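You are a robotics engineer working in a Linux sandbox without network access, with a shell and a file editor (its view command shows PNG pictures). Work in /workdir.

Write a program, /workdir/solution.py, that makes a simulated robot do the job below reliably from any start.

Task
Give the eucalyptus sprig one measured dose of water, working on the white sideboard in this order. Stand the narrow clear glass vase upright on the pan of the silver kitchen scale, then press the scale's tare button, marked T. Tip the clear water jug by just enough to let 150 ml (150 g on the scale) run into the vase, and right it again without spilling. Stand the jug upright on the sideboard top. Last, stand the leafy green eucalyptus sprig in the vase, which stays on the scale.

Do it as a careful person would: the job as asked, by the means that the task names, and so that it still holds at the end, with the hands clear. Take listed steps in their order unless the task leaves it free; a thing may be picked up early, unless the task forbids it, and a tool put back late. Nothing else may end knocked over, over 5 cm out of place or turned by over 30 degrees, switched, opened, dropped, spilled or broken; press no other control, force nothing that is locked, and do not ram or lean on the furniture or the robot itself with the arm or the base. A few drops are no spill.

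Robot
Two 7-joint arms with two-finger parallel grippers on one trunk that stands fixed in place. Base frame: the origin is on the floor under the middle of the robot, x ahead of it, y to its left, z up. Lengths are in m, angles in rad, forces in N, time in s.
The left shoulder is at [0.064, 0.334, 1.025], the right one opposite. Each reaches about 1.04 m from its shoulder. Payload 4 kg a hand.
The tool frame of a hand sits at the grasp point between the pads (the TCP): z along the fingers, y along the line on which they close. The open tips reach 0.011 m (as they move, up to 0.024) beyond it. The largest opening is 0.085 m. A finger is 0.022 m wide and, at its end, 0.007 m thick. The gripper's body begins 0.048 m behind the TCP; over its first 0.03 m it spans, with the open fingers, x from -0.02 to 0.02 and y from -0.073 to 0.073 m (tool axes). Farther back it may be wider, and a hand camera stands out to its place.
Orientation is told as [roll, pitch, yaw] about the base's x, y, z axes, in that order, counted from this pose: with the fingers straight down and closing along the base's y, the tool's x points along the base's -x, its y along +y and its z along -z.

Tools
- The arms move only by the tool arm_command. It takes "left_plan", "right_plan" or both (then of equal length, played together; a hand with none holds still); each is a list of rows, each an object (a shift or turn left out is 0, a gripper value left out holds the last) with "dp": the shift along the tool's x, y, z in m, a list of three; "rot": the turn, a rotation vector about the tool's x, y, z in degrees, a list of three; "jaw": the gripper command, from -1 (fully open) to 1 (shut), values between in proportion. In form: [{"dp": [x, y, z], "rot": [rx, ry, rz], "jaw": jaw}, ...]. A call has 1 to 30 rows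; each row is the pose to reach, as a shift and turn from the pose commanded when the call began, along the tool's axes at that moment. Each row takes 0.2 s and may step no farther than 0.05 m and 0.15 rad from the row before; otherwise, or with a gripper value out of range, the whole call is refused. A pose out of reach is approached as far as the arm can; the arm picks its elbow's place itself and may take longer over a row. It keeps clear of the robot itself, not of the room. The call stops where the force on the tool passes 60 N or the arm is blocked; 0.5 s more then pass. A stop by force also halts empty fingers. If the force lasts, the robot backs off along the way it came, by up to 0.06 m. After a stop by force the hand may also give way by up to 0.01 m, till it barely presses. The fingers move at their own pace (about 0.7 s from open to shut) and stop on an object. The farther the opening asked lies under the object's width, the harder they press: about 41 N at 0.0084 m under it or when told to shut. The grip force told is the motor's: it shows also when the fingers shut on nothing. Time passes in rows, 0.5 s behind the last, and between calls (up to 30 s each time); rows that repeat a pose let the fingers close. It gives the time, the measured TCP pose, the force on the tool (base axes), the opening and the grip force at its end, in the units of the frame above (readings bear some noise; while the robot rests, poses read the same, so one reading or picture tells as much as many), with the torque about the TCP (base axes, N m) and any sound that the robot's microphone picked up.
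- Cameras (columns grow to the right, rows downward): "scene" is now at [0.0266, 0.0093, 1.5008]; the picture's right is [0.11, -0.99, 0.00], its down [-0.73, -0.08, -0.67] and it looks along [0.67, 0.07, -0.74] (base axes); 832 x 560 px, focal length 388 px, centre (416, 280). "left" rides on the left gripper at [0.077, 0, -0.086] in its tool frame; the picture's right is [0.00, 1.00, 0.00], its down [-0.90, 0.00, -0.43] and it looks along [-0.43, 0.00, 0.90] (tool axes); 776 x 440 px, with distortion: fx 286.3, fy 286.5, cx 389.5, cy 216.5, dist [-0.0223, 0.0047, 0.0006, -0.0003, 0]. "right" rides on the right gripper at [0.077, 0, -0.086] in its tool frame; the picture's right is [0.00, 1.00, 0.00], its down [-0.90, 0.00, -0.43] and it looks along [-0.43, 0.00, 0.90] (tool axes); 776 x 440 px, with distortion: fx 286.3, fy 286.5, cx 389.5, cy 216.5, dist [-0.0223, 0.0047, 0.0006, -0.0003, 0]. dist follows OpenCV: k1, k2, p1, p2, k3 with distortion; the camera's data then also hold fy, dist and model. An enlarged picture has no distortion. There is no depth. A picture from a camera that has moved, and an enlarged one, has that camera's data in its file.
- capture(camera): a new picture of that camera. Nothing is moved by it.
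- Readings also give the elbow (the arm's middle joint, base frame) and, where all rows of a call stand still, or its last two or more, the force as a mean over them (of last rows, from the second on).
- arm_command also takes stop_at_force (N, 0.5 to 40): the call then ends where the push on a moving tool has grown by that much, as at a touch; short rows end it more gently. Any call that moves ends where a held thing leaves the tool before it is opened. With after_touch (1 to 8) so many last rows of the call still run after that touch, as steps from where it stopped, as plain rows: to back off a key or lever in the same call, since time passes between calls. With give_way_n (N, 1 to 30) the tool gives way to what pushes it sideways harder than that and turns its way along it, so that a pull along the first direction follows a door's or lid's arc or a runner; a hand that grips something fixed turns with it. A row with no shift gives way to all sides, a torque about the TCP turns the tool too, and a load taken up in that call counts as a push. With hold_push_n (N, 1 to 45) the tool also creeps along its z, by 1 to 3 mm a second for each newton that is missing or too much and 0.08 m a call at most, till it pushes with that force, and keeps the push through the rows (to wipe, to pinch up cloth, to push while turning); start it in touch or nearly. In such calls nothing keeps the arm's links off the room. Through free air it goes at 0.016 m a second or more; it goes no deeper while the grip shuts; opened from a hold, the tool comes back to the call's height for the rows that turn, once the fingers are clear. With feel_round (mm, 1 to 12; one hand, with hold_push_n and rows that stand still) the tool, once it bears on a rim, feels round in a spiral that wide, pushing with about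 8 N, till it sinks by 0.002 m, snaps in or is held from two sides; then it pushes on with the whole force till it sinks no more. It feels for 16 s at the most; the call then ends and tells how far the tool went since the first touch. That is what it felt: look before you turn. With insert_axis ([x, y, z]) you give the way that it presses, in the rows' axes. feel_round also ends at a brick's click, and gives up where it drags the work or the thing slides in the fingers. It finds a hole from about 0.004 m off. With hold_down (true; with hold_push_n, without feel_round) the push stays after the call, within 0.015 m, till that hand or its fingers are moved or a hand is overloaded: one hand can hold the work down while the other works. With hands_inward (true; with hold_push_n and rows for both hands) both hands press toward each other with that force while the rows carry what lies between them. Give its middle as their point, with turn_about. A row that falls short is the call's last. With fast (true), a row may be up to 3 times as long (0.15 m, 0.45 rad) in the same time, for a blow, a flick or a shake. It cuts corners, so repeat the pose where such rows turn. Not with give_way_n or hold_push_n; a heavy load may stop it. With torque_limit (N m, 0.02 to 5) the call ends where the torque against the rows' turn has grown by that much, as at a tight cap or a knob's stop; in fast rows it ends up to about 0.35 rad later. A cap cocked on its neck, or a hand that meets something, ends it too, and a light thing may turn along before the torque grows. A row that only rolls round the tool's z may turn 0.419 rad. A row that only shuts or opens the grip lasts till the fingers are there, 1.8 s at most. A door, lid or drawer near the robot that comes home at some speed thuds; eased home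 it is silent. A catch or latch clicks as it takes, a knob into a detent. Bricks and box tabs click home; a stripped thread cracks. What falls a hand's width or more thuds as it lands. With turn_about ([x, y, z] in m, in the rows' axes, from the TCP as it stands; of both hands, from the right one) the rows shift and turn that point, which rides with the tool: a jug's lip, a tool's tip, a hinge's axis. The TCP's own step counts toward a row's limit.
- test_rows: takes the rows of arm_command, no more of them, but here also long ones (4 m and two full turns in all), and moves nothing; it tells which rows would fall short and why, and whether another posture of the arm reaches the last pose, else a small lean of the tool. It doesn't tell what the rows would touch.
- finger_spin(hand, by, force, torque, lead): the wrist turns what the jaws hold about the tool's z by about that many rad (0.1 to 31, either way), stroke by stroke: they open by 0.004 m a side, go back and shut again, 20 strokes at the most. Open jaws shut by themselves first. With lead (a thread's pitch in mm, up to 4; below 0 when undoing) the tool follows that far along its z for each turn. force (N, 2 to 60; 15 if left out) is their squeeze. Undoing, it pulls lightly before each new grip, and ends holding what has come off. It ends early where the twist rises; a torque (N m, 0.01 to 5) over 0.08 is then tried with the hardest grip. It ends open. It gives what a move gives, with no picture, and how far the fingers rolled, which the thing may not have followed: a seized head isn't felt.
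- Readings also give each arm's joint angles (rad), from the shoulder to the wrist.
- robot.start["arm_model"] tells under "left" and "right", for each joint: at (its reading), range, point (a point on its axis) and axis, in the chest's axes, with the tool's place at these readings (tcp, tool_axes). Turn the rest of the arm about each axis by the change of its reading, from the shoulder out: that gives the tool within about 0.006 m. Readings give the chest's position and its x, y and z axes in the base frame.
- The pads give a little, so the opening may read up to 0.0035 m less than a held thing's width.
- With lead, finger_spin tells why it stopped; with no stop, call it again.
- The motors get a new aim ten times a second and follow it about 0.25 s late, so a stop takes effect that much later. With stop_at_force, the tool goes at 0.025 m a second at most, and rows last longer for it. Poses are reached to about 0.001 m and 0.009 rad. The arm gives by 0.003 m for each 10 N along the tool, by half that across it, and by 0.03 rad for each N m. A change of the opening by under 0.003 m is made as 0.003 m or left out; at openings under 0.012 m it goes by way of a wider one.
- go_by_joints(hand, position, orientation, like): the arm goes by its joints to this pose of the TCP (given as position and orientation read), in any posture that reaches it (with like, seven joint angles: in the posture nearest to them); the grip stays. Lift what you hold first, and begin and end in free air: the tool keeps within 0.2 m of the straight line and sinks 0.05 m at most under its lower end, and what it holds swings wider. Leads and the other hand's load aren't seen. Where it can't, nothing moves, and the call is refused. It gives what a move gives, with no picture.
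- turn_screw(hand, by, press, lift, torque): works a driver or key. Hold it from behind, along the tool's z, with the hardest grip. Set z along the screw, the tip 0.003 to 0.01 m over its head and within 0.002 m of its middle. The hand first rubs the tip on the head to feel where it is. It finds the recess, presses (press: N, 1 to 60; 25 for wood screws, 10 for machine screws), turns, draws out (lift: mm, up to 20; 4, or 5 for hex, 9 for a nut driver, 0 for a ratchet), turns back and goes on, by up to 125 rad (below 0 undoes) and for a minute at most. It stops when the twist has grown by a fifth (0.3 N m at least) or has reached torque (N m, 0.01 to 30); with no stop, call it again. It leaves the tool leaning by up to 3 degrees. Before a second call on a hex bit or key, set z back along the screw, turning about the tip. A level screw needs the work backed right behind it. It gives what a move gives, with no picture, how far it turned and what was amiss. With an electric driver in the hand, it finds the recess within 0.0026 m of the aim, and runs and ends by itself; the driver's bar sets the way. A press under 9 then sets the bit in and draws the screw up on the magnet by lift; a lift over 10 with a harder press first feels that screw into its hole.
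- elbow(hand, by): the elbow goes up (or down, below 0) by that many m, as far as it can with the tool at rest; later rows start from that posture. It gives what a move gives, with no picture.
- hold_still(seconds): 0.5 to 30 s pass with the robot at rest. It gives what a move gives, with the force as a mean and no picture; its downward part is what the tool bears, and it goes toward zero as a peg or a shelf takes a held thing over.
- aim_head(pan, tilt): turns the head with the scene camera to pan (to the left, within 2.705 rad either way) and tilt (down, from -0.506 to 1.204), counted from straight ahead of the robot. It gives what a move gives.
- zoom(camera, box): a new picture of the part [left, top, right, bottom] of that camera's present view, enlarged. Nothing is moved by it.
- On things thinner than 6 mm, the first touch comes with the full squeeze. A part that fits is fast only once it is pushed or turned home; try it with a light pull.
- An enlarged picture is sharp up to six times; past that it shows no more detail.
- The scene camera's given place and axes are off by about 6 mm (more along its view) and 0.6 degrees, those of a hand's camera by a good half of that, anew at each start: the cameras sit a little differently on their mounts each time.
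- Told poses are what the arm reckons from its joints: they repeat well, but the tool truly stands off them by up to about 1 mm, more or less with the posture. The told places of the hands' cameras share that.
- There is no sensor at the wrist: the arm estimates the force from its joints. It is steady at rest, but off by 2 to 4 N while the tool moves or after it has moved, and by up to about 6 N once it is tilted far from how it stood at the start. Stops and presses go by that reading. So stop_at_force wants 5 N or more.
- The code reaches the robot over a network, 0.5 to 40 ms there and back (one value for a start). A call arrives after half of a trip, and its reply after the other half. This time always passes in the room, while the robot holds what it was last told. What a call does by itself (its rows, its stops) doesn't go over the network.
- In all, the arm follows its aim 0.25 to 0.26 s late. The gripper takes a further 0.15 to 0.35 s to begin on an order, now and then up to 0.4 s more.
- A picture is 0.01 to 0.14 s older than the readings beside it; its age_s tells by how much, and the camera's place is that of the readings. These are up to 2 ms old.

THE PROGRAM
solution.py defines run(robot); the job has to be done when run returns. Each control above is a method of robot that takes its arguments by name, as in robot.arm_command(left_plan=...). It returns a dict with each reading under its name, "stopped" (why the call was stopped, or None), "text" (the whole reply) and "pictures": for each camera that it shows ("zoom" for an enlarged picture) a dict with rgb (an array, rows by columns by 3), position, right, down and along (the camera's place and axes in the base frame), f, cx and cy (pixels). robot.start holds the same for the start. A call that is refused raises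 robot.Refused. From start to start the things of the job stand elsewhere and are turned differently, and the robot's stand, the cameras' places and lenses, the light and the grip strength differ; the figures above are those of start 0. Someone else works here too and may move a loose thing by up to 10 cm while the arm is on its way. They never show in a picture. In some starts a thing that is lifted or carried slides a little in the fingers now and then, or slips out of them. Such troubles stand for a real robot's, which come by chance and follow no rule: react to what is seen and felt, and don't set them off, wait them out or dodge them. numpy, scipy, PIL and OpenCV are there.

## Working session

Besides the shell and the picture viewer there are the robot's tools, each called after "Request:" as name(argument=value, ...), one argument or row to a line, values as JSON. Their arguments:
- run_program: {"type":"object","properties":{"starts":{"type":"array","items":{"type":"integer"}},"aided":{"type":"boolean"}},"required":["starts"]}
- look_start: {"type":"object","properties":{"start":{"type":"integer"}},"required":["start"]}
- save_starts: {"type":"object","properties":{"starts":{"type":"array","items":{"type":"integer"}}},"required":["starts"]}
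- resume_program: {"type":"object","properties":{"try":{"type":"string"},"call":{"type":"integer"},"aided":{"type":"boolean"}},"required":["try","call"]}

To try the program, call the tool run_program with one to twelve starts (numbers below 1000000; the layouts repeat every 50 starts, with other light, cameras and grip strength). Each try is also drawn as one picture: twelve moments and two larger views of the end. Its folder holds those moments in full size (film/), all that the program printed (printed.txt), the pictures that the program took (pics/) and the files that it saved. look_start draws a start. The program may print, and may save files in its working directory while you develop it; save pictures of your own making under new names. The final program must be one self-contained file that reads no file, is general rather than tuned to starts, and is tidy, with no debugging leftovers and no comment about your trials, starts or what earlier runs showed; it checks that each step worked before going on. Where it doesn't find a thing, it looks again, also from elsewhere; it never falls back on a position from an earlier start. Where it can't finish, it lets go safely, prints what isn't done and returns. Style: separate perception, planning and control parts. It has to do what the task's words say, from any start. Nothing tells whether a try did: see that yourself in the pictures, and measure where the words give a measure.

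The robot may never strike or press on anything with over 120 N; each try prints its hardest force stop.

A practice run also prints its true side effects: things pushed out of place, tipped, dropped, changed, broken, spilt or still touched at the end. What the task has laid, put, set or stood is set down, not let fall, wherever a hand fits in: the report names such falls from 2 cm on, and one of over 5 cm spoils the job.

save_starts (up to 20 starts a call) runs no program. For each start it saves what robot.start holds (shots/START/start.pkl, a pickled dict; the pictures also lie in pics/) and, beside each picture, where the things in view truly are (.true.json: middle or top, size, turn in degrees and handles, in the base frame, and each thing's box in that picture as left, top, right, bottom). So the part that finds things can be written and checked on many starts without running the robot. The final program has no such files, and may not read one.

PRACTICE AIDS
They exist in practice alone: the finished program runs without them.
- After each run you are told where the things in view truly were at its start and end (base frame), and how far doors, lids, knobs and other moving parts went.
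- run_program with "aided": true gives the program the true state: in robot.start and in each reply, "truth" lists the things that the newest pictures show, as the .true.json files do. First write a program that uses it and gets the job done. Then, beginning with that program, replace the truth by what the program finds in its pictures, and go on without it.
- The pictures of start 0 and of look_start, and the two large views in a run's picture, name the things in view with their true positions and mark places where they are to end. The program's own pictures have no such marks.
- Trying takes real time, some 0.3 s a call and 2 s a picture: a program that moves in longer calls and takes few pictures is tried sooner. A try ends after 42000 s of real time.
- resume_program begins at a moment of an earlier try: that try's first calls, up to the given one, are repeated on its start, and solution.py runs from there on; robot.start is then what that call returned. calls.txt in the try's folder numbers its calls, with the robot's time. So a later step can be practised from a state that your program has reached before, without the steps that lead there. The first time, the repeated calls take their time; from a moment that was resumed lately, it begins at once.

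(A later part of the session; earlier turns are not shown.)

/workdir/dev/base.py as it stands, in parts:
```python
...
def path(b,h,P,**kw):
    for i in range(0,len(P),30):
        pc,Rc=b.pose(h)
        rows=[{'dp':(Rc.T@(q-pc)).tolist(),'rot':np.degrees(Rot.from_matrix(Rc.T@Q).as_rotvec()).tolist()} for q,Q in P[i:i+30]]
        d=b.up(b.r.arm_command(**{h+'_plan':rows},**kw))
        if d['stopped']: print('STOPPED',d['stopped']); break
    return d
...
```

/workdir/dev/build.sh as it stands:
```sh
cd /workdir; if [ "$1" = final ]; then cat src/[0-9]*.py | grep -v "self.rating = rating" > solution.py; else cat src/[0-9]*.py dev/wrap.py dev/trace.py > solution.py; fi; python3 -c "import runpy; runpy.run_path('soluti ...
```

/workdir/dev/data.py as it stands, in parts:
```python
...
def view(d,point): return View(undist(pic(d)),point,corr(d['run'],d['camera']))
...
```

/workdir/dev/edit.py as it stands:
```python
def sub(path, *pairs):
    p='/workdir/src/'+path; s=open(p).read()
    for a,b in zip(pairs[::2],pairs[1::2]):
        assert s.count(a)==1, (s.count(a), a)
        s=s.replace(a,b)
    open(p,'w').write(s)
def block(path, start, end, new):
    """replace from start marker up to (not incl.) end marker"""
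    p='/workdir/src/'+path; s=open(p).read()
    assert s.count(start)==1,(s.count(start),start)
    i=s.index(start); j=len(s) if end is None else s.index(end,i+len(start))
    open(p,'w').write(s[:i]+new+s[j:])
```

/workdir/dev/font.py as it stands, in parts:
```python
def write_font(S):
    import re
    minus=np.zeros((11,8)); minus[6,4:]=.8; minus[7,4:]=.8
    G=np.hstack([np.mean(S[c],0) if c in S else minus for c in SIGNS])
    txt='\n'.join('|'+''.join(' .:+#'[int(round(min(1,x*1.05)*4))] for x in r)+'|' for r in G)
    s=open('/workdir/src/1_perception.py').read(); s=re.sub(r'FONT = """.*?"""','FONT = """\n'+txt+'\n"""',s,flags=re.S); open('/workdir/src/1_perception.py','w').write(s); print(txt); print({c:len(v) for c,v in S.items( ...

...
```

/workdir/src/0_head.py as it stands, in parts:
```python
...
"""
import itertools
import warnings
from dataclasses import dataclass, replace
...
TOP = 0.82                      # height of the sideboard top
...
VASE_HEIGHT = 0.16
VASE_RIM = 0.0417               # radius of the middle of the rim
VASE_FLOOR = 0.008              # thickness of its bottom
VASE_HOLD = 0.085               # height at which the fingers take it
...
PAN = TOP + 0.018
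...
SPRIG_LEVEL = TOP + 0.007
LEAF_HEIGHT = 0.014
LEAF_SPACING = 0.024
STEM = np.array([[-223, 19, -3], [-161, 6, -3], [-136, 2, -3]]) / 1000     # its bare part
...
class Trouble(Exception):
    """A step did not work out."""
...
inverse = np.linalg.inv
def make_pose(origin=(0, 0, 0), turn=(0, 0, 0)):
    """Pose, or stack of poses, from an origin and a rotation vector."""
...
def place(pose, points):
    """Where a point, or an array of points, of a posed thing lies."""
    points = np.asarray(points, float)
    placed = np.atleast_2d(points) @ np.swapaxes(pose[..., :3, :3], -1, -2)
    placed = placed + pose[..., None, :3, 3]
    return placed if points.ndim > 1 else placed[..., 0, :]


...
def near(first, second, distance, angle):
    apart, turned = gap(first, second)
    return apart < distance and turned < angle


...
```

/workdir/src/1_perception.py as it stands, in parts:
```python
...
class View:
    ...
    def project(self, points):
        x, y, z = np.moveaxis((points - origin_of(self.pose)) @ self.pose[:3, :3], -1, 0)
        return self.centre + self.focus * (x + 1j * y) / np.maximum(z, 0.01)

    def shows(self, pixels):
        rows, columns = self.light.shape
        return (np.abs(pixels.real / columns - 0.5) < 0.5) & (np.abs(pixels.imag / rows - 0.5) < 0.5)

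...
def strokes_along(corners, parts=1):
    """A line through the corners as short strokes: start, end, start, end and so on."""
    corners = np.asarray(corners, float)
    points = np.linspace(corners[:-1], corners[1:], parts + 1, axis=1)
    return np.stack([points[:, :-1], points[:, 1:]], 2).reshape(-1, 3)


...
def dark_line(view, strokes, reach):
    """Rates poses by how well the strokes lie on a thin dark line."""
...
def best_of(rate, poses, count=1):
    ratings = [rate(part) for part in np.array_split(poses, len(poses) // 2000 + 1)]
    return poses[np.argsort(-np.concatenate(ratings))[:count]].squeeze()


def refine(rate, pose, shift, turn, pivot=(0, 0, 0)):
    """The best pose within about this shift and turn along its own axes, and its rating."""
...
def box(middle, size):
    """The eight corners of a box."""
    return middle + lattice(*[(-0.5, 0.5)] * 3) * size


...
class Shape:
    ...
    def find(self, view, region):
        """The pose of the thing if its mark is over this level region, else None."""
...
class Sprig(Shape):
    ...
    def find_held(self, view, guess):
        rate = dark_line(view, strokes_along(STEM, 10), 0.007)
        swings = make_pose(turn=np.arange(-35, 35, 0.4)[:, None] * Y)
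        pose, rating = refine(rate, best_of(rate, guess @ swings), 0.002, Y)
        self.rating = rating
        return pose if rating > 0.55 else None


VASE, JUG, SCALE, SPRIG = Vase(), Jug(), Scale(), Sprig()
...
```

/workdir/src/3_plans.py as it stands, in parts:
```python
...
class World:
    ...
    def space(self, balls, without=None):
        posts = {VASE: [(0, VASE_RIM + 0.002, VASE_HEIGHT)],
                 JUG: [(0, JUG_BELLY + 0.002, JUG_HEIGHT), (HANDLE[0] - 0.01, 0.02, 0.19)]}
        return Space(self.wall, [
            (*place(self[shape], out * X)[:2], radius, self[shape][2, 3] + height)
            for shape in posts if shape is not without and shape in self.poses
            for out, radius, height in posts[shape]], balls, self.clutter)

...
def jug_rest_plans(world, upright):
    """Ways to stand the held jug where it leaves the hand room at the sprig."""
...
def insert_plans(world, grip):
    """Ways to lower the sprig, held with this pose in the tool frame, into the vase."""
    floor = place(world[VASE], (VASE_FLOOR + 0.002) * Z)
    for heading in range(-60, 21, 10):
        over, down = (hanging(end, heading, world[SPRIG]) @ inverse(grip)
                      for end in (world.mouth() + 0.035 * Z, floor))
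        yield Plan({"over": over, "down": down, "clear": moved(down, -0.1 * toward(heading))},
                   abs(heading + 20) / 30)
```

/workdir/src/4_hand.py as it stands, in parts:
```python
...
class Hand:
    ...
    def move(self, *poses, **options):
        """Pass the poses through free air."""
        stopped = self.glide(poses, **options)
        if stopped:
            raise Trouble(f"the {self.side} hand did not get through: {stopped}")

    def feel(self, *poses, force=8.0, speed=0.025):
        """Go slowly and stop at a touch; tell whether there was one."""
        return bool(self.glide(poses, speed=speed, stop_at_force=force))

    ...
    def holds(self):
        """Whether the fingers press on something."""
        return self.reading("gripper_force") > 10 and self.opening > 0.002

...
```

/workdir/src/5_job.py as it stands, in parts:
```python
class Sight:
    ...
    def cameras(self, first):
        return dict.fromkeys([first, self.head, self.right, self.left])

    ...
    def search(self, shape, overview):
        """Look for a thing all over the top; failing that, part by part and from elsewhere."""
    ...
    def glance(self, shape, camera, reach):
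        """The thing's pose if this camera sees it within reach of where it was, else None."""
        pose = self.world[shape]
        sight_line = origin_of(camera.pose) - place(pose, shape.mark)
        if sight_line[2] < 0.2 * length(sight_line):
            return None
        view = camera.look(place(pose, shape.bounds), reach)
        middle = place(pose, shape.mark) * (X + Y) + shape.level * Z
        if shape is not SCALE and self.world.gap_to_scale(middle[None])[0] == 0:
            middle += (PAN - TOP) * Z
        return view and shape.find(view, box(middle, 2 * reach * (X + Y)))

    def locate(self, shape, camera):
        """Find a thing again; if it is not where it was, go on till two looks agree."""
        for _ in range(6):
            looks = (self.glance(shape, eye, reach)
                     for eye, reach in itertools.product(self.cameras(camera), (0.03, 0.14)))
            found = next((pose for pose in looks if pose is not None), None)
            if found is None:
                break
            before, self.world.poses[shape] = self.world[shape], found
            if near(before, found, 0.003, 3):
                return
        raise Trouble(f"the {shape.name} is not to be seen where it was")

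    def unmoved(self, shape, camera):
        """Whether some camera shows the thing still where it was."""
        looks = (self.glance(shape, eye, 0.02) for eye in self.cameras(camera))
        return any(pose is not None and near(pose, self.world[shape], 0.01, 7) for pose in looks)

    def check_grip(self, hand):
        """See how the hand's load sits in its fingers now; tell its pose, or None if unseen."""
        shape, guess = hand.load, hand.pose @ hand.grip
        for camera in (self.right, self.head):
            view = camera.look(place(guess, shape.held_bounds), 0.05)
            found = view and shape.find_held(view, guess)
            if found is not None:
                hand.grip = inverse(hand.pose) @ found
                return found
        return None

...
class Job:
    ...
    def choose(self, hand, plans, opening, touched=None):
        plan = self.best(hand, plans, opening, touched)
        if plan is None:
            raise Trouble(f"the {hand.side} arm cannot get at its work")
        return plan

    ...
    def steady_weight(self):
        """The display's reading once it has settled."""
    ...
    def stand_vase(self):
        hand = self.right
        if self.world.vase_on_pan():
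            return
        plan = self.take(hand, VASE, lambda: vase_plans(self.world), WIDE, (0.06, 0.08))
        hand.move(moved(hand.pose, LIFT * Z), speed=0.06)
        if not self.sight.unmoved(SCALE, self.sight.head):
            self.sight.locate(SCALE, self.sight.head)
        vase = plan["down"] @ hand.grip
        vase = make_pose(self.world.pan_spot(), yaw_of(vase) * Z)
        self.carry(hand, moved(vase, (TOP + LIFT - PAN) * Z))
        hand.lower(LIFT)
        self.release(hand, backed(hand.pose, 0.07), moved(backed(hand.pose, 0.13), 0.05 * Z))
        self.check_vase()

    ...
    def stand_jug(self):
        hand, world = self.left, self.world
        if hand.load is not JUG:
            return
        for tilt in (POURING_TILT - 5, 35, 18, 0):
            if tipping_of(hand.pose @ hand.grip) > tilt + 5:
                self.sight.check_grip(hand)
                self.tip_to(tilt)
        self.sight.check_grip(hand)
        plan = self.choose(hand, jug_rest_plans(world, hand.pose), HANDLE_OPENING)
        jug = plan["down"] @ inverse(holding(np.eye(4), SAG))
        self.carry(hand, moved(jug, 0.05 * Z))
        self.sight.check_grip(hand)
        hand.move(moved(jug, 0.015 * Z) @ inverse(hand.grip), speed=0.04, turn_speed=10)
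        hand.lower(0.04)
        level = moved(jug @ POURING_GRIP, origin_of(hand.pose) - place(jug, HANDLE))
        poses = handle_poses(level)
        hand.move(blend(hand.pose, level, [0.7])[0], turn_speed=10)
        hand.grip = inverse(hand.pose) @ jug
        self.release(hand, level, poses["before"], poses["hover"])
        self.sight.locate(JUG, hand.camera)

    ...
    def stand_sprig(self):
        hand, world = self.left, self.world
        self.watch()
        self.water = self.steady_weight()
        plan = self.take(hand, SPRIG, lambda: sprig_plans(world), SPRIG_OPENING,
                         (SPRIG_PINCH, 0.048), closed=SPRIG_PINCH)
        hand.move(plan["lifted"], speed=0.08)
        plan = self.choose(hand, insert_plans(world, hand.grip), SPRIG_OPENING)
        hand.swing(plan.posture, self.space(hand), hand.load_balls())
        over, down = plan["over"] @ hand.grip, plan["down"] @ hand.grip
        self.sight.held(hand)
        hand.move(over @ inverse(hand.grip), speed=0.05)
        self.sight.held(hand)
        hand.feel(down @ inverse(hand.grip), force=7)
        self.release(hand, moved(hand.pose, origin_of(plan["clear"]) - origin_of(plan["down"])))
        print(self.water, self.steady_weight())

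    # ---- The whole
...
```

```bash
cd /workdir && cat > /tmp/e.py <<'EOF'
exec(open('/workdir/dev/edit.py').read())
sub('0_head.py','VASE_FLOOR = 0.008 ','VASE_FLOOR = 0.013 ')
sub('1_perception.py','''        rate = dark_line(view, strokes_along(STEM, 10), 0.007)
        swings = make_pose(turn=np.arange(-35, 35, 0.4)[:, None] * Y)
        pose, rating = refine(rate, best_of(rate, guess @ swings), 0.002, Y)
''','''        stem = dark_line(view, strokes_along(STEM, 20), 0.007)
        beyond = dark_line(view, strokes_along([STEM[0], 1.25 * STEM[0] - STEM[1] / 4], 5), 0.007)
        pose = best_of(stem, guess @ make_pose(turn=np.arange(-35, 35, 0.4)[:, None] * Y))
        pose, rating = refine(lambda poses: stem(poses) - beyond(poses) / 8, pose, 0.008 * X, Y)
''')
sub('3_plans.py','(VASE_FLOOR + 0.002) * Z','(VASE_FLOOR + 0.005) * Z',
'''0.02, 0.19)]}
''','''0.02, 0.19)]}
        if SPRIG in self.poses and self[SPRIG][2, 3] > TOP + VASE_HEIGHT:
            posts[SPRIG] = [(0, 0.06, 0.06)]
''')
sub('5_job.py','''        return view and shape.find(view, box(middle, 2 * reach * (X + Y)))
''','''        found = view and shape.find(view, box(middle, 2 * reach * (X + Y)))
        if found is None:
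            return None
        most_of_it = place(found, 0.75 * shape.bounds + 0.25 * shape.mark)
        return found if view.shows(view.project(most_of_it)).all() else None
''',
'''            looks = (self.glance(shape, eye, reach)
                     for eye, reach in itertools.product(self.cameras(camera), (0.03, 0.14)))
            found = next((pose for pose in looks if pose is not None), None)
            if found is None:
                break
''','''            for camera, reach in itertools.product(self.cameras(camera), (0.03, 0.14)):
                found = self.glance(shape, camera, reach)
                if found is not None:
                    break
            else:
                break
''',
'''    def check_grip(self, hand):
''','''    def refresh(self, shape):
        """Follow a thing if it has been moved; an arm may well hide it."""
        if not self.unmoved(shape, self.head):
            with contextlib.suppress(Trouble):
                self.locate(shape, self.head)

    def check_grip(self, hand):
''',
'''        if not self.sight.unmoved(SCALE, self.sight.head):
            self.sight.locate(SCALE, self.sight.head)
''','''        self.sight.refresh(SCALE)
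''',
'''        plan = self.choose(hand, jug_rest_plans(''','''        self.sight.refresh(SPRIG)
        plan = self.choose(hand, jug_rest_plans(''',
'''        hand.feel(down @ inverse(hand.grip), force=7)
''','''        hand.feel(down @ inverse(hand.grip), force=7)
        if place(hand.pose @ hand.grip, STEM[0])[2] > PAN + 0.035:
            raise Trouble("the sprig met something on its way into the vase")
''',
'''        print(self.water, self.steady_weight())
''','''        if self.steady_weight() < self.water + SPRIG_GRAMS / 2:
            raise Trouble("the scale does not bear the sprig")
''')
sub('0_head.py','import itertools\n','import contextlib\nimport itertools\n','LEAF_HEIGHT = 0.014\n','SPRIG_GRAMS = 8\nLEAF_HEIGHT = 0.014\n')
EOF
python3 /tmp/e.py; sh dev/build.sh; cat > dev/sum.py <<'EOF'
import sys,re,glob,os
# one compact summary for each run of a batch
for run in sorted(glob.glob(f'/workdir/runs/{sys.argv[1]}*')):
    L=open(run+'/log.txt').read().split('\n'); print('=====',os.path.basename(run))
    print(' '.join(l.split()[1]+':'+l.split()[-1] if l[0]=='#' else '['+l[3:110]+']' for l in L if l[:2] in('##','!!') and 'watch' not in l), '| refused',sum('REFUSED' in l for l in L))
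    w=[l.split()[2] for l in L if '> weight' in l]; w=[x for i,x in enumerate(w) if i==0 or x!=w[i-1] or x=='None']; print(' w',' '.join(w))
    H=[l for l in L if '> held jug' in l]
    if H:
        r=[float(re.search(r'r=([-\d.]+)',l)[1]) for l in H]; G=[l for l in H if 'inhand' in l]
        import numpy as np
        if G:
            A=np.array([[float(x) for x in re.findall(r'-?\d+\.?\d*',l.split('inhand')[1])] for l in G]); M=np.array([[float(x) for x in re.findall(r'-?\d+\.?\d*',l.split('lip-mouth')[1].split('inhand')[0])] for l in G]); P=M[M[:,3]>60]
            print(f' jug n={len(H)} none={len(H)-len(G)} rmin={min(r)} inhand',A.min(0).round().astype(int),A.max(0).round().astype(int),'lip',*((P.min(0).round().astype(int),P.max(0).round().astype(int)) if len(P) else ()))
    for i,l in enumerate(L):
        if '> held sprig' in l:
            print(' sprig',re.sub(r' +',' ',l.split('r=')[1]),end=';'); last=i
    if any('> held sprig' in l for l in L):
        print(' z',[re.search(r'sprig \[.*?, ([\d.]+)\]',l)[1] for l in L[last:last+14] if l.startswith('      ') and 'sprig' in l][:5])
EOF
```

```text
1672 solution.py
```

```bash
cd /workdir && cat > /tmp/e.py <<'EOF'
exec(open('/workdir/dev/edit.py').read())
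sub('5_job.py','''        if place(hand.pose @ hand.grip, STEM[0])[2] > PAN + 0.035:
''','''        if hand.holds() and not near(hand.pose @ hand.grip, down, 0.02, 10):
            hand.move(over @ inverse(hand.grip), speed=0.05)
''')
EOF
python3 /tmp/e.py; sh dev/build.sh
```

```text
1673 solution.py
```

Request:
run_program(
  starts=[0,2,4,5,6,7],
  aided=true,
)

```text
start 0: the program ran to its end; ended at 312 s after 346 calls; force stops 0; side effects: none; picture: runs/025_start0/film.png
truly, at the start (base frame, m): glass vase middle [0.734, -0.349, 0.9], turned 129.0 degrees; kitchen scale pan top [0.828, -0.082, 0.838], turned -90.0 degrees; kitchen scale tare button middle [0.724, -0.137, 0.839], slid to -0.0 (shut 0.0, open 0.002); water jug middle [0.758, 0.082, 0.925], turned -175.0 degrees; sideboard top top [0.862, -0.25, 0.82], turned -90.0 degrees; eucalyptus sprig middle [0.796, 0.273, 0.828], turned -179.0 degrees
truly, at the end (base frame, m): glass vase middle [0.812, -0.075, 0.918], turned 136.0 degrees; kitchen scale pan top [0.828, -0.082, 0.838], turned -90.0 degrees; kitchen scale tare button middle [0.724, -0.137, 0.839], slid to -0.0 (shut 0.0, open 0.002); water jug middle [0.788, 0.095, 0.925], turned 63.0 degrees; sideboard top top [0.862, -0.25, 0.82], turned -90.0 degrees; eucalyptus sprig middle [0.794, -0.064, 0.985], turned -153.0 degrees; press wheel middle [0.85, -0.605, 1.114], turned to 0.0 degrees (shut 0.0, open 2400.0)
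truly, parts that move: kitchen scale tare button slides from 0 (shut) to 2 (open) mm: -0 at the start, -0 to 1.5 on the way, -0 at the end; press wheel turns from 0 (shut) to 2400 (open) degrees: 0 at the start, 0 to 0 on the way, 0 at the end; press platen slides from 0 (shut) to 60 (open) mm: 0 at the start, 0 to 0 on the way, 0 at the end; top sideboard drawer slides from 0 (shut) to 328 (open) mm: 0 at the start, 0 to 0 on the way, 0 at the end; dial turns from 0 (shut) to 355 (open) degrees: 0 at the start, 0 to 0 on the way, 0 at the end; left sideboard door turns from 0 (shut) to 108 (open) degrees: 0 at the start, 0 to 0 on the way, 0 at the end
The vase holds 151 g of water.
The job is done.

start 2: the program ran to its end; ended at 304 s after 323 calls; force stops 0; side effects: none; picture: runs/025_start2/film.png
truly, at the start (base frame, m): glass vase middle [0.655, -0.258, 0.9], turned -59.0 degrees; kitchen scale pan top [0.688, -0.08, 0.838], turned -90.0 degrees; kitchen scale tare button middle [0.584, -0.135, 0.839], slid to -0.0 (shut 0.0, open 0.002); water jug middle [0.687, 0.193, 0.925], turned 177.0 degrees; sideboard top top [0.762, -0.2, 0.82], turned -90.0 degrees; eucalyptus sprig middle [0.657, 0.346, 0.828], turned -172.0 degrees
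truly, at the end (base frame, m): glass vase middle [0.675, -0.072, 0.918], turned -55.0 degrees; kitchen scale pan top [0.688, -0.08, 0.838], turned -90.0 degrees; kitchen scale tare button middle [0.584, -0.135, 0.839], slid to -0.0 (shut 0.0, open 0.002); water jug middle [0.742, 0.215, 0.925], turned 79.0 degrees; sideboard top top [0.762, -0.2, 0.82], turned -90.0 degrees; eucalyptus sprig middle [0.655, -0.063, 0.984], turned -138.0 degrees; press wheel middle [0.75, -0.555, 1.114], turned to 0.0 degrees (shut 0.0, open 2400.0); press platen middle [0.75, -0.55, 0.925], slid to 0.0 (shut 0.0, open 0.06)
truly, parts that move: kitchen scale tare button slides from 0 (shut) to 2 (open) mm: -0 at the start, -0 to 1.6 on the way, -0 at the end; press wheel turns from 0 (shut) to 2400 (open) degrees: 0 at the start, 0 to 0 on the way, 0 at the end; press platen slides from 0 (shut) to 60 (open) mm: 0 at the start, 0 to 0 on the way, 0 at the end; top sideboard drawer slides from 0 (shut) to 328 (open) mm: 0 at the start, 0 to 0 on the way, 0 at the end; dial turns from 0 (shut) to 355 (open) degrees: 0 at the start, 0 to 0 on the way, 0 at the end; left sideboard door turns from 0 (shut) to 108 (open) degrees: 0 at the start, 0 to 0 on the way, 0 at the end
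The vase holds 159 g of water.
The job is done.

start 4: the program ran to its end; ended at 320 s after 321 calls; force stops 0; side effects: none; picture: runs/025_start4/film.png
truly, at the start (base frame, m): glass vase middle [0.682, -0.24, 0.9], turned 168.0 degrees; kitchen scale pan top [0.778, 0.031, 0.838], turned -90.0 degrees; kitchen scale tare button middle [0.674, -0.024, 0.839], slid to -0.0 (shut 0.0, open 0.002); water jug middle [0.805, 0.259, 0.925], turned -142.0 degrees; sideboard top top [0.812, -0.15, 0.82], turned -90.0 degrees; eucalyptus sprig middle [0.727, 0.453, 0.828], turned -178.0 degrees
truly, at the end (base frame, m): glass vase middle [0.767, 0.041, 0.918], turned 177.0 degrees; kitchen scale pan top [0.778, 0.031, 0.838], turned -90.0 degrees; kitchen scale tare button middle [0.674, -0.024, 0.839], slid to -0.0 (shut 0.0, open 0.002); water jug middle [0.789, 0.296, 0.925], turned 97.0 degrees; sideboard top top [0.812, -0.15, 0.82], turned -90.0 degrees; eucalyptus sprig middle [0.748, 0.052, 0.985], turned -158.0 degrees; press wheel middle [0.8, -0.505, 1.114], turned to 0.0 degrees (shut 0.0, open 2400.0); press platen middle [0.8, -0.5, 0.925], slid to 0.0 (shut 0.0, open 0.06)
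truly, parts that move: kitchen scale tare button slides from 0 (shut) to 2 (open) mm: -0 at the start, -0 to 1 on the way, -0 at the end; press wheel turns from 0 (shut) to 2400 (open) degrees: 0 at the start, 0 to 0 on the way, 0 at the end; press platen slides from 0 (shut) to 60 (open) mm: 0 at the start, 0 to 0 on the way, 0 at the end; top sideboard drawer slides from 0 (shut) to 328 (open) mm: 0 at the start, 0 to 0 on the way, 0 at the end; dial turns from 0 (shut) to 355 (open) degrees: 0 at the start, 0 to 0 on the way, 0 at the end; left sideboard door turns from 0 (shut) to 108 (open) degrees: 0 at the start, 0 to 0 on the way, 0 at the end
The vase holds 154 g of water.
The job is done.

start 5: the program ran to its end; ended at 306 s after 306 calls; force stops 0; side effects: none; picture: runs/025_start5/film.png
truly, at the start (base frame, m): glass vase middle [0.678, -0.189, 0.9], turned -27.0 degrees; kitchen scale pan top [0.728, -0.02, 0.838], turned -90.0 degrees; kitchen scale tare button middle [0.624, -0.075, 0.839], slid to -0.0 (shut 0.0, open 0.002); water jug middle [0.714, 0.209, 0.925], turned -9.0 degrees; eucalyptus sprig middle [0.673, 0.396, 0.828], turned 167.0 degrees
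truly, at the end (base frame, m): glass vase middle [0.713, -0.019, 0.918], turned -26.0 degrees; kitchen scale pan top [0.728, -0.02, 0.838], turned -90.0 degrees; kitchen scale tare button middle [0.624, -0.075, 0.839], slid to -0.0 (shut 0.0, open 0.002); water jug middle [0.731, 0.241, 0.925], turned 78.0 degrees; sideboard top top [0.762, -0.2, 0.82], turned -90.0 degrees; eucalyptus sprig middle [0.709, -0.016, 0.987], turned -102.0 degrees; press wheel middle [0.75, -0.555, 1.114], turned to 0.0 degrees (shut 0.0, open 2400.0); press platen middle [0.75, -0.55, 0.925], slid to 0.0 (shut 0.0, open 0.06)
truly, parts that move: kitchen scale tare button slides from 0 (shut) to 2 (open) mm: -0 at the start, -0 to 1.7 on the way, -0 at the end; press wheel turns from 0 (shut) to 2400 (open) degrees: 0 at the start, 0 to 0 on the way, 0 at the end; press platen slides from 0 (shut) to 60 (open) mm: 0 at the start, 0 to 0 on the way, 0 at the end; top sideboard drawer slides from 0 (shut) to 328 (open) mm: 0 at the start, 0 to 0 on the way, 0 at the end; dial turns from 0 (shut) to 355 (open) degrees: 0 at the start, 0 to 0 on the way, 0 at the end; left sideboard door turns from 0 (shut) to 108 (open) degrees: 0 at the start, 0 to 0 on the way, 0 at the end
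The vase holds 156 g of water.
The job is done.

start 6: the program ran to its end; ended at 275 s after 401 calls; force stops 0; side effects: jug tipped; sprig on the floor; spilled 265 ml or g; something was spilt; picture: runs/025_start6/film.png
truly, at the start (base frame, m): glass vase middle [0.725, -0.195, 0.9], turned 154.0 degrees; kitchen scale pan top [0.878, -0.03, 0.838], turned -90.0 degrees; kitchen scale tare button middle [0.774, -0.085, 0.839], slid to -0.0 (shut 0.0, open 0.002); water jug middle [0.917, 0.163, 0.925], turned 86.0 degrees; sideboard top top [0.862, -0.15, 0.82], turned -90.0 degrees; eucalyptus sprig middle [0.799, 0.436, 0.828], turned -6.0 degrees
truly, at the end (base frame, m): glass vase middle [0.862, -0.03, 0.918], turned 154.0 degrees; kitchen scale pan top [0.878, -0.03, 0.838], turned -90.0 degrees; kitchen scale tare button middle [0.774, -0.085, 0.839], slid to -0.0 (shut 0.0, open 0.002); water jug middle [0.81, 0.295, 0.867], turned -177.0 degrees; sideboard top top [0.862, -0.15, 0.82], turned -90.0 degrees; eucalyptus sprig middle [0.772, 0.612, 0.008], turned -141.0 degrees; press wheel middle [0.85, -0.505, 1.114], turned to 0.0 degrees (shut 0.0, open 2400.0)
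truly, parts that move: kitchen scale tare button slides from 0 (shut) to 2 (open) mm: -0 at the start, -0 to 1.1 on the way, -0 at the end; press wheel turns from 0 (shut) to 2400 (open) degrees: 0 at the start, 0 to 0 on the way, 0 at the end; press platen slides from 0 (shut) to 60 (open) mm: 0 at the start, 0 to 0 on the way, 0 at the end; top sideboard drawer slides from 0 (shut) to 328 (open) mm: 0 at the start, 0 to 0 on the way, 0 at the end; dial turns from 0 (shut) to 355 (open) degrees: 0 at the start, 0 to 0 on the way, 0 at the end
Trouble: the sprig is not to be seen where it was
Trouble: the jug is nowhere to be seen
Trouble: the jug is nowhere to be seen
Trouble: the jug is nowhere to be seen
Trouble: the jug is nowhere to be seen
The vase holds 151 g of water.
Not done: stand the sprig in the vase.

start 7: the program ran to its end; ended at 344 s after 328 calls; force stops 0; side effects: none; picture: runs/025_start7/film.png
truly, at the start (base frame, m): glass vase middle [0.685, -0.309, 0.9], turned 125.0 degrees; kitchen scale pan top [0.772, -0.08, 0.838], turned -90.0 degrees; kitchen scale tare button middle [0.668, -0.135, 0.839], slid to -0.0 (shut 0.0, open 0.002); water jug middle [0.83, 0.156, 0.925], turned -123.0 degrees; sideboard top top [0.862, -0.2, 0.82], turned -90.0 degrees; eucalyptus sprig middle [0.739, 0.356, 0.828], turned 176.0 degrees
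truly, at the end (base frame, m): glass vase middle [0.759, -0.072, 0.918], turned 125.0 degrees; kitchen scale pan top [0.772, -0.08, 0.838], turned -90.0 degrees; kitchen scale tare button middle [0.668, -0.135, 0.839], slid to -0.0 (shut 0.0, open 0.002); water jug middle [0.784, 0.215, 0.925], turned 98.0 degrees; sideboard top top [0.862, -0.2, 0.82], turned -90.0 degrees; eucalyptus sprig middle [0.742, -0.059, 0.983], turned -151.0 degrees; press wheel middle [0.85, -0.555, 1.114], turned to 0.0 degrees (shut 0.0, open 2400.0)
truly, parts that move: kitchen scale tare button slides from 0 (shut) to 2 (open) mm: -0 at the start, -0 to 1 on the way, -0 at the end; press wheel turns from 0 (shut) to 2400 (open) degrees: 0 at the start, 0 to 0 on the way, 0 at the end; press platen slides from 0 (shut) to 60 (open) mm: 0 at the start, 0 to 0 on the way, 0 at the end; top sideboard drawer slides from 0 (shut) to 328 (open) mm: 0 at the start, 0 to 0 on the way, 0 at the end; dial turns from 0 (shut) to 355 (open) degrees: 0 at the start, 0 to 0 on the way, 0 at the end; left sideboard door turns from 0 (shut) to 108 (open) degrees: 0 at the start, 0 to 0 on the way, 0 at the end
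The vase holds 151 g of water.
The job is done.
```

```bash
cd /workdir; python3 dev/sum.py 025
```

```text
===== 025_start0
look_round:2 stand_vase:26 tare:49 pour:62 ready_jug:66 turn_jug:68 lift_jug:92 let_water_run:117 let_water_run:237 stand_jug:275 stand_sprig:303 | refused 1
 w 0 11 22 25 26 30 43 52 58 60 63 70 78 84 89 91 98 108 115 119 124 137 149 146 147 150 151 159
 jug n=59 none=0 rmin=0.39 inhand [  2 -12  -7  -4 -13  -7] [13  9  1  0 -1  3] lip [-6 10 19 61] [-1 15 24 80]
 sprig 0.73 end-mouth [ 0. 1. 33.] inhand [-1. -0. 17.] [-224. -20. 19.]; sprig 0.73 end-mouth [ 0. -1. 35.] inhand [-1. -0. 17.] [-224. -20. 19.]; z ['1.084', '0.994', '0.985', '0.985', '0.985']
===== 025_start2
look_round:2 stand_vase:26 tare:49 pour:62 ready_jug:67 turn_jug:68 lift_jug:92 let_water_run:116 stand_jug:251 stand_sprig:279 | refused 1
 w 0 9 18 24 26 25 29 44 58 60 62 66 79 92 96 97 98 104 117 126 127 124 125 139 155 159 167
 jug n=54 none=0 rmin=0.61 inhand [  1 -12  -9  -4 -13  -4] [ 5 -2 -1 -1  1  2] lip [-3  9 18 60] [ 0 15 28 84]
 sprig 0.73 end-mouth [ 1. -1. 36.] inhand [ 1. -1. 17.] [-222. -19. 22.]; sprig 0.73 end-mouth [ 2. -0. 35.] inhand [ 1. -1. 17.] [-222. -19. 21.]; z ['1.082', '0.992', '0.984', '0.984', '0.984']
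===== 025_start4
look_round:2 stand_vase:26 tare:49 pour:62 ready_jug:66 turn_jug:67 turn_jug:81 lift_jug:104 let_water_run:127 stand_jug:261 stand_sprig:281 | refused 0
 w 0 5 17 24 26 29 38 48 54 56 61 71 78 83 87 92 103 111 116 121 126 131 138 144 147 144 145 147 151 154 162
 jug n=51 none=0 rmin=0.54 inhand [  3 -11  -4  -3 -14  -3] [ 7 -1  4 -1 -3  0] lip [-3 10 18 61] [ 1 15 27 81]
 sprig 0.72 end-mouth [-2. 0. 34.] inhand [-1. 0. 17.] [-223. -20. 17.]; sprig 0.72 end-mouth [-1. 0. 34.] inhand [-0. 0. 17.] [-223. -20. 17.]; z ['1.081', '0.992', '0.985', '0.985', '0.985']
===== 025_start5
look_round:2 stand_vase:26 tare:46 pour:59 ready_jug:63 turn_jug:64 lift_jug:87 let_water_run:111 stand_jug:240 stand_sprig:268 | refused 0
 w 0 5 14 21 26 28 31 43 52 55 58 64 71 77 80 88 92 105 113 116 122 130 138 141 143 140 143 151 156 164
 jug n=50 none=0 rmin=0.59 inhand [ -3 -11  -1  -8 -18  -5] [ 3  2  2  0 -2  0] lip [-4  9 19 60] [ 0 15 26 78]
 sprig 0.72 end-mouth [ 5. -3. 29.] inhand [-5. -0. 17.] [-228. -19. 24.]; sprig 0.72 end-mouth [-1. 1. 34.] inhand [-7. -0. 17.] [-230. -19. 23.]; z ['1.086', '0.998', '0.987', '0.987', '0.987']
===== 025_start6
look_round:2 stand_vase:27 tare:47 pour:60 ready_jug:64 slide_jug:65 lift_jug:91 let_water_run:113 let_water_run:243 stand_jug:286 stand_sprig:306 [stand_sprig: Trouble('the sprig is not to be seen where it was')] look_round:322 [survey: Trouble('the jug is nowhere to be seen')] look_round:345 [survey: Trouble('the jug is nowhere to be seen')] look_round:363 [survey: Trouble('the jug is nowhere to be seen')] look_round:381 [survey: Trouble('the jug is nowhere to be seen')] | refused 0
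 w 0 9 23 30 31 32 37 48 57 59 63 67 77 82 85 88 94 104 110 114 116 127 132 139 145 148 145 146 148 149 150 151
 jug n=62 none=0 rmin=0.59 inhand [  3 -17  -2  -6 -18  -6] [ 5 -4  4 -1 -2 -1] lip [-6 10 18 60] [ 0 14 28 80]
===== 025_start7
look_round:2 stand_vase:28 tare:46 pour:59 ready_jug:63 slide_jug:64 turn_jug:78 turn_jug:92 lift_jug:115 let_water_run:138 stand_jug:265 stand_sprig:290 | refused 0
 w 0 5 16 26 30 31 32 40 55 65 68 66 80 97 101 104 102 105 115 125 133 136 137 138 144 149 151 159
 jug n=50 none=0 rmin=0.6 inhand [  1 -11  -7  -6 -16  -2] [ 6 -5  1 -1 -1  4] lip [-2 11 19 61] [ 1 16 27 78]
 sprig 0.72 end-mouth [-1. -0. 36.] inhand [ 2. -0. 17.] [-221. -19. 20.]; sprig 0.72 end-mouth [-0. 0. 36.] inhand [ 2. -0. 17.] [-221. -19. 21.]; z ['1.08', '0.991', '0.983', '0.983', '0.983']
```

```bash
cd /workdir && ls && wc -l src/*.py && python3 dev/sum.py 025 | tail -60
```

```text
dev
pics
runs
shots
solution.py
src
start0
  182 src/0_head.py
  353 src/1_perception.py
  216 src/2_arm.py
  225 src/3_plans.py
  159 src/4_hand.py
  475 src/5_job.py
 1610 total
===== 025_start0
look_round:2 stand_vase:26 tare:49 pour:62 ready_jug:66 turn_jug:68 lift_jug:92 let_water_run:117 let_water_run:237 stand_jug:275 stand_sprig:303 | refused 1
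 w 0 11 22 25 26 30 43 52 58 60 63 70 78 84 89 91 98 108 115 119 124 137 149 146 147 150 151 159
 jug n=59 none=0 rmin=0.39 inhand [  2 -12  -7  -4 -13  -7] [13  9  1  0 -1  3] lip [-6 10 19 61] [-1 15 24 80]
 sprig 0.73 end-mouth [ 0. 1. 33.] inhand [-1. -0. 17.] [-224. -20. 19.]; sprig 0.73 end-mouth [ 0. -1. 35.] inhand [-1. -0. 17.] [-224. -20. 19.]; z ['1.084', '0.994', '0.985', '0.985', '0.985']
===== 025_start2
look_round:2 stand_vase:26 tare:49 pour:62 ready_jug:67 turn_jug:68 lift_jug:92 let_water_run:116 stand_jug:251 stand_sprig:279 | refused 1
 w 0 9 18 24 26 25 29 44 58 60 62 66 79 92 96 97 98 104 117 126 127 124 125 139 155 159 167
 jug n=54 none=0 rmin=0.61 inhand [  1 -12  -9  -4 -13  -4] [ 5 -2 -1 -1  1  2] lip [-3  9 18 60] [ 0 15 28 84]
 sprig 0.73 end-mouth [ 1. -1. 36.] inhand [ 1. -1. 17.] [-222. -19. 22.]; sprig 0.73 end-mouth [ 2. -0. 35.] inhand [ 1. -1. 17.] [-222. -19. 21.]; z ['1.082', '0.992', '0.984', '0.984', '0.984']
===== 025_start4
look_round:2 stand_vase:26 tare:49 pour:62 ready_jug:66 turn_jug:67 turn_jug:81 lift_jug:104 let_water_run:127 stand_jug:261 stand_sprig:281 | refused 0
 w 0 5 17 24 26 29 38 48 54 56 61 71 78 83 87 92 103 111 116 121 126 131 138 144 147 144 145 147 151 154 162
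 jug n=51 none=0 rmin=0.54 inhand [  3 -11  -4  -3 -14  -3] [ 7 -1  4 -1 -3  0] lip [-3 10 18 61] [ 1 15 27 81]
 sprig 0.72 end-mouth [-2. 0. 34.] inhand [-1. 0. 17.] [-223. -20. 17.]; sprig 0.72 end-mouth [-1. 0. 34.] inhand [-0. 0. 17.] [-223. -20. 17.]; z ['1.081', '0.992', '0.985', '0.985', '0.985']
===== 025_start5
look_round:2 stand_vase:26 tare:46 pour:59 ready_jug:63 turn_jug:64 lift_jug:87 let_water_run:111 stand_jug:240 stand_sprig:268 | refused 0
 w 0 5 14 21 26 28 31 43 52 55 58 64 71 77 80 88 92 105 113 116 122 130 138 141 143 140 143 151 156 164
 jug n=50 none=0 rmin=0.59 inhand [ -3 -11  -1  -8 -18  -5] [ 3  2  2  0 -2  0] lip [-4  9 19 60] [ 0 15 26 78]
 sprig 0.72 end-mouth [ 5. -3. 29.] inhand [-5. -0. 17.] [-228. -19. 24.]; sprig 0.72 end-mouth [-1. 1. 34.] inhand [-7. -0. 17.] [-230. -19. 23.]; z ['1.086', '0.998', '0.987', '0.987', '0.987']
===== 025_start6
look_round:2 stand_vase:27 tare:47 pour:60 ready_jug:64 slide_jug:65 lift_jug:91 let_water_run:113 let_water_run:243 stand_jug:286 stand_sprig:306 [stand_sprig: Trouble('the sprig is not to be seen where it was')] look_round:322 [survey: Trouble('the jug is nowhere to be seen')] look_round:345 [survey: Trouble('the jug is nowhere to be seen')] look_round:363 [survey: Trouble('the jug is nowhere to be seen')] look_round:381 [survey: Trouble('the jug is nowhere to be seen')] | refused 0
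 w 0 9 23 30 31 32 37 48 57 59 63 67 77 82 85 88 94 104 110 114 116 127 132 139 145 148 145 146 148 149 150 151
 jug n=62 none=0 rmin=0.59 inhand [  3 -17  -2  -6 -18  -6] [ 5 -4  4 -1 -2 -1] lip [-6 10 18 60] [ 0 14 28 80]
===== 025_start7
look_round:2 stand_vase:28 tare:46 pour:59 ready_jug:63 slide_jug:64 turn_jug:78 turn_jug:92 lift_jug:115 let_water_run:138 stand_jug:265 stand_sprig:290 | refused 0
 w 0 5 16 26 30 31 32 40 55 65 68 66 80 97 101 104 102 105 115 125 133 136 137 138 144 149 151 159
 jug n=50 none=0 rmin=0.6 inhand [  1 -11  -7  -6 -16  -2] [ 6 -5  1 -1 -1  4] lip [-2 11 19 61] [ 1 16 27 78]
 sprig 0.72 end-mouth [-1. -0. 36.] inhand [ 2. -0. 17.] [-221. -19. 20.]; sprig 0.72 end-mouth [-0. 0. 36.] inhand [ 2. -0. 17.] [-221. -19. 21.]; z ['1.08', '0.991', '0.983', '0.983', '0.983']
```

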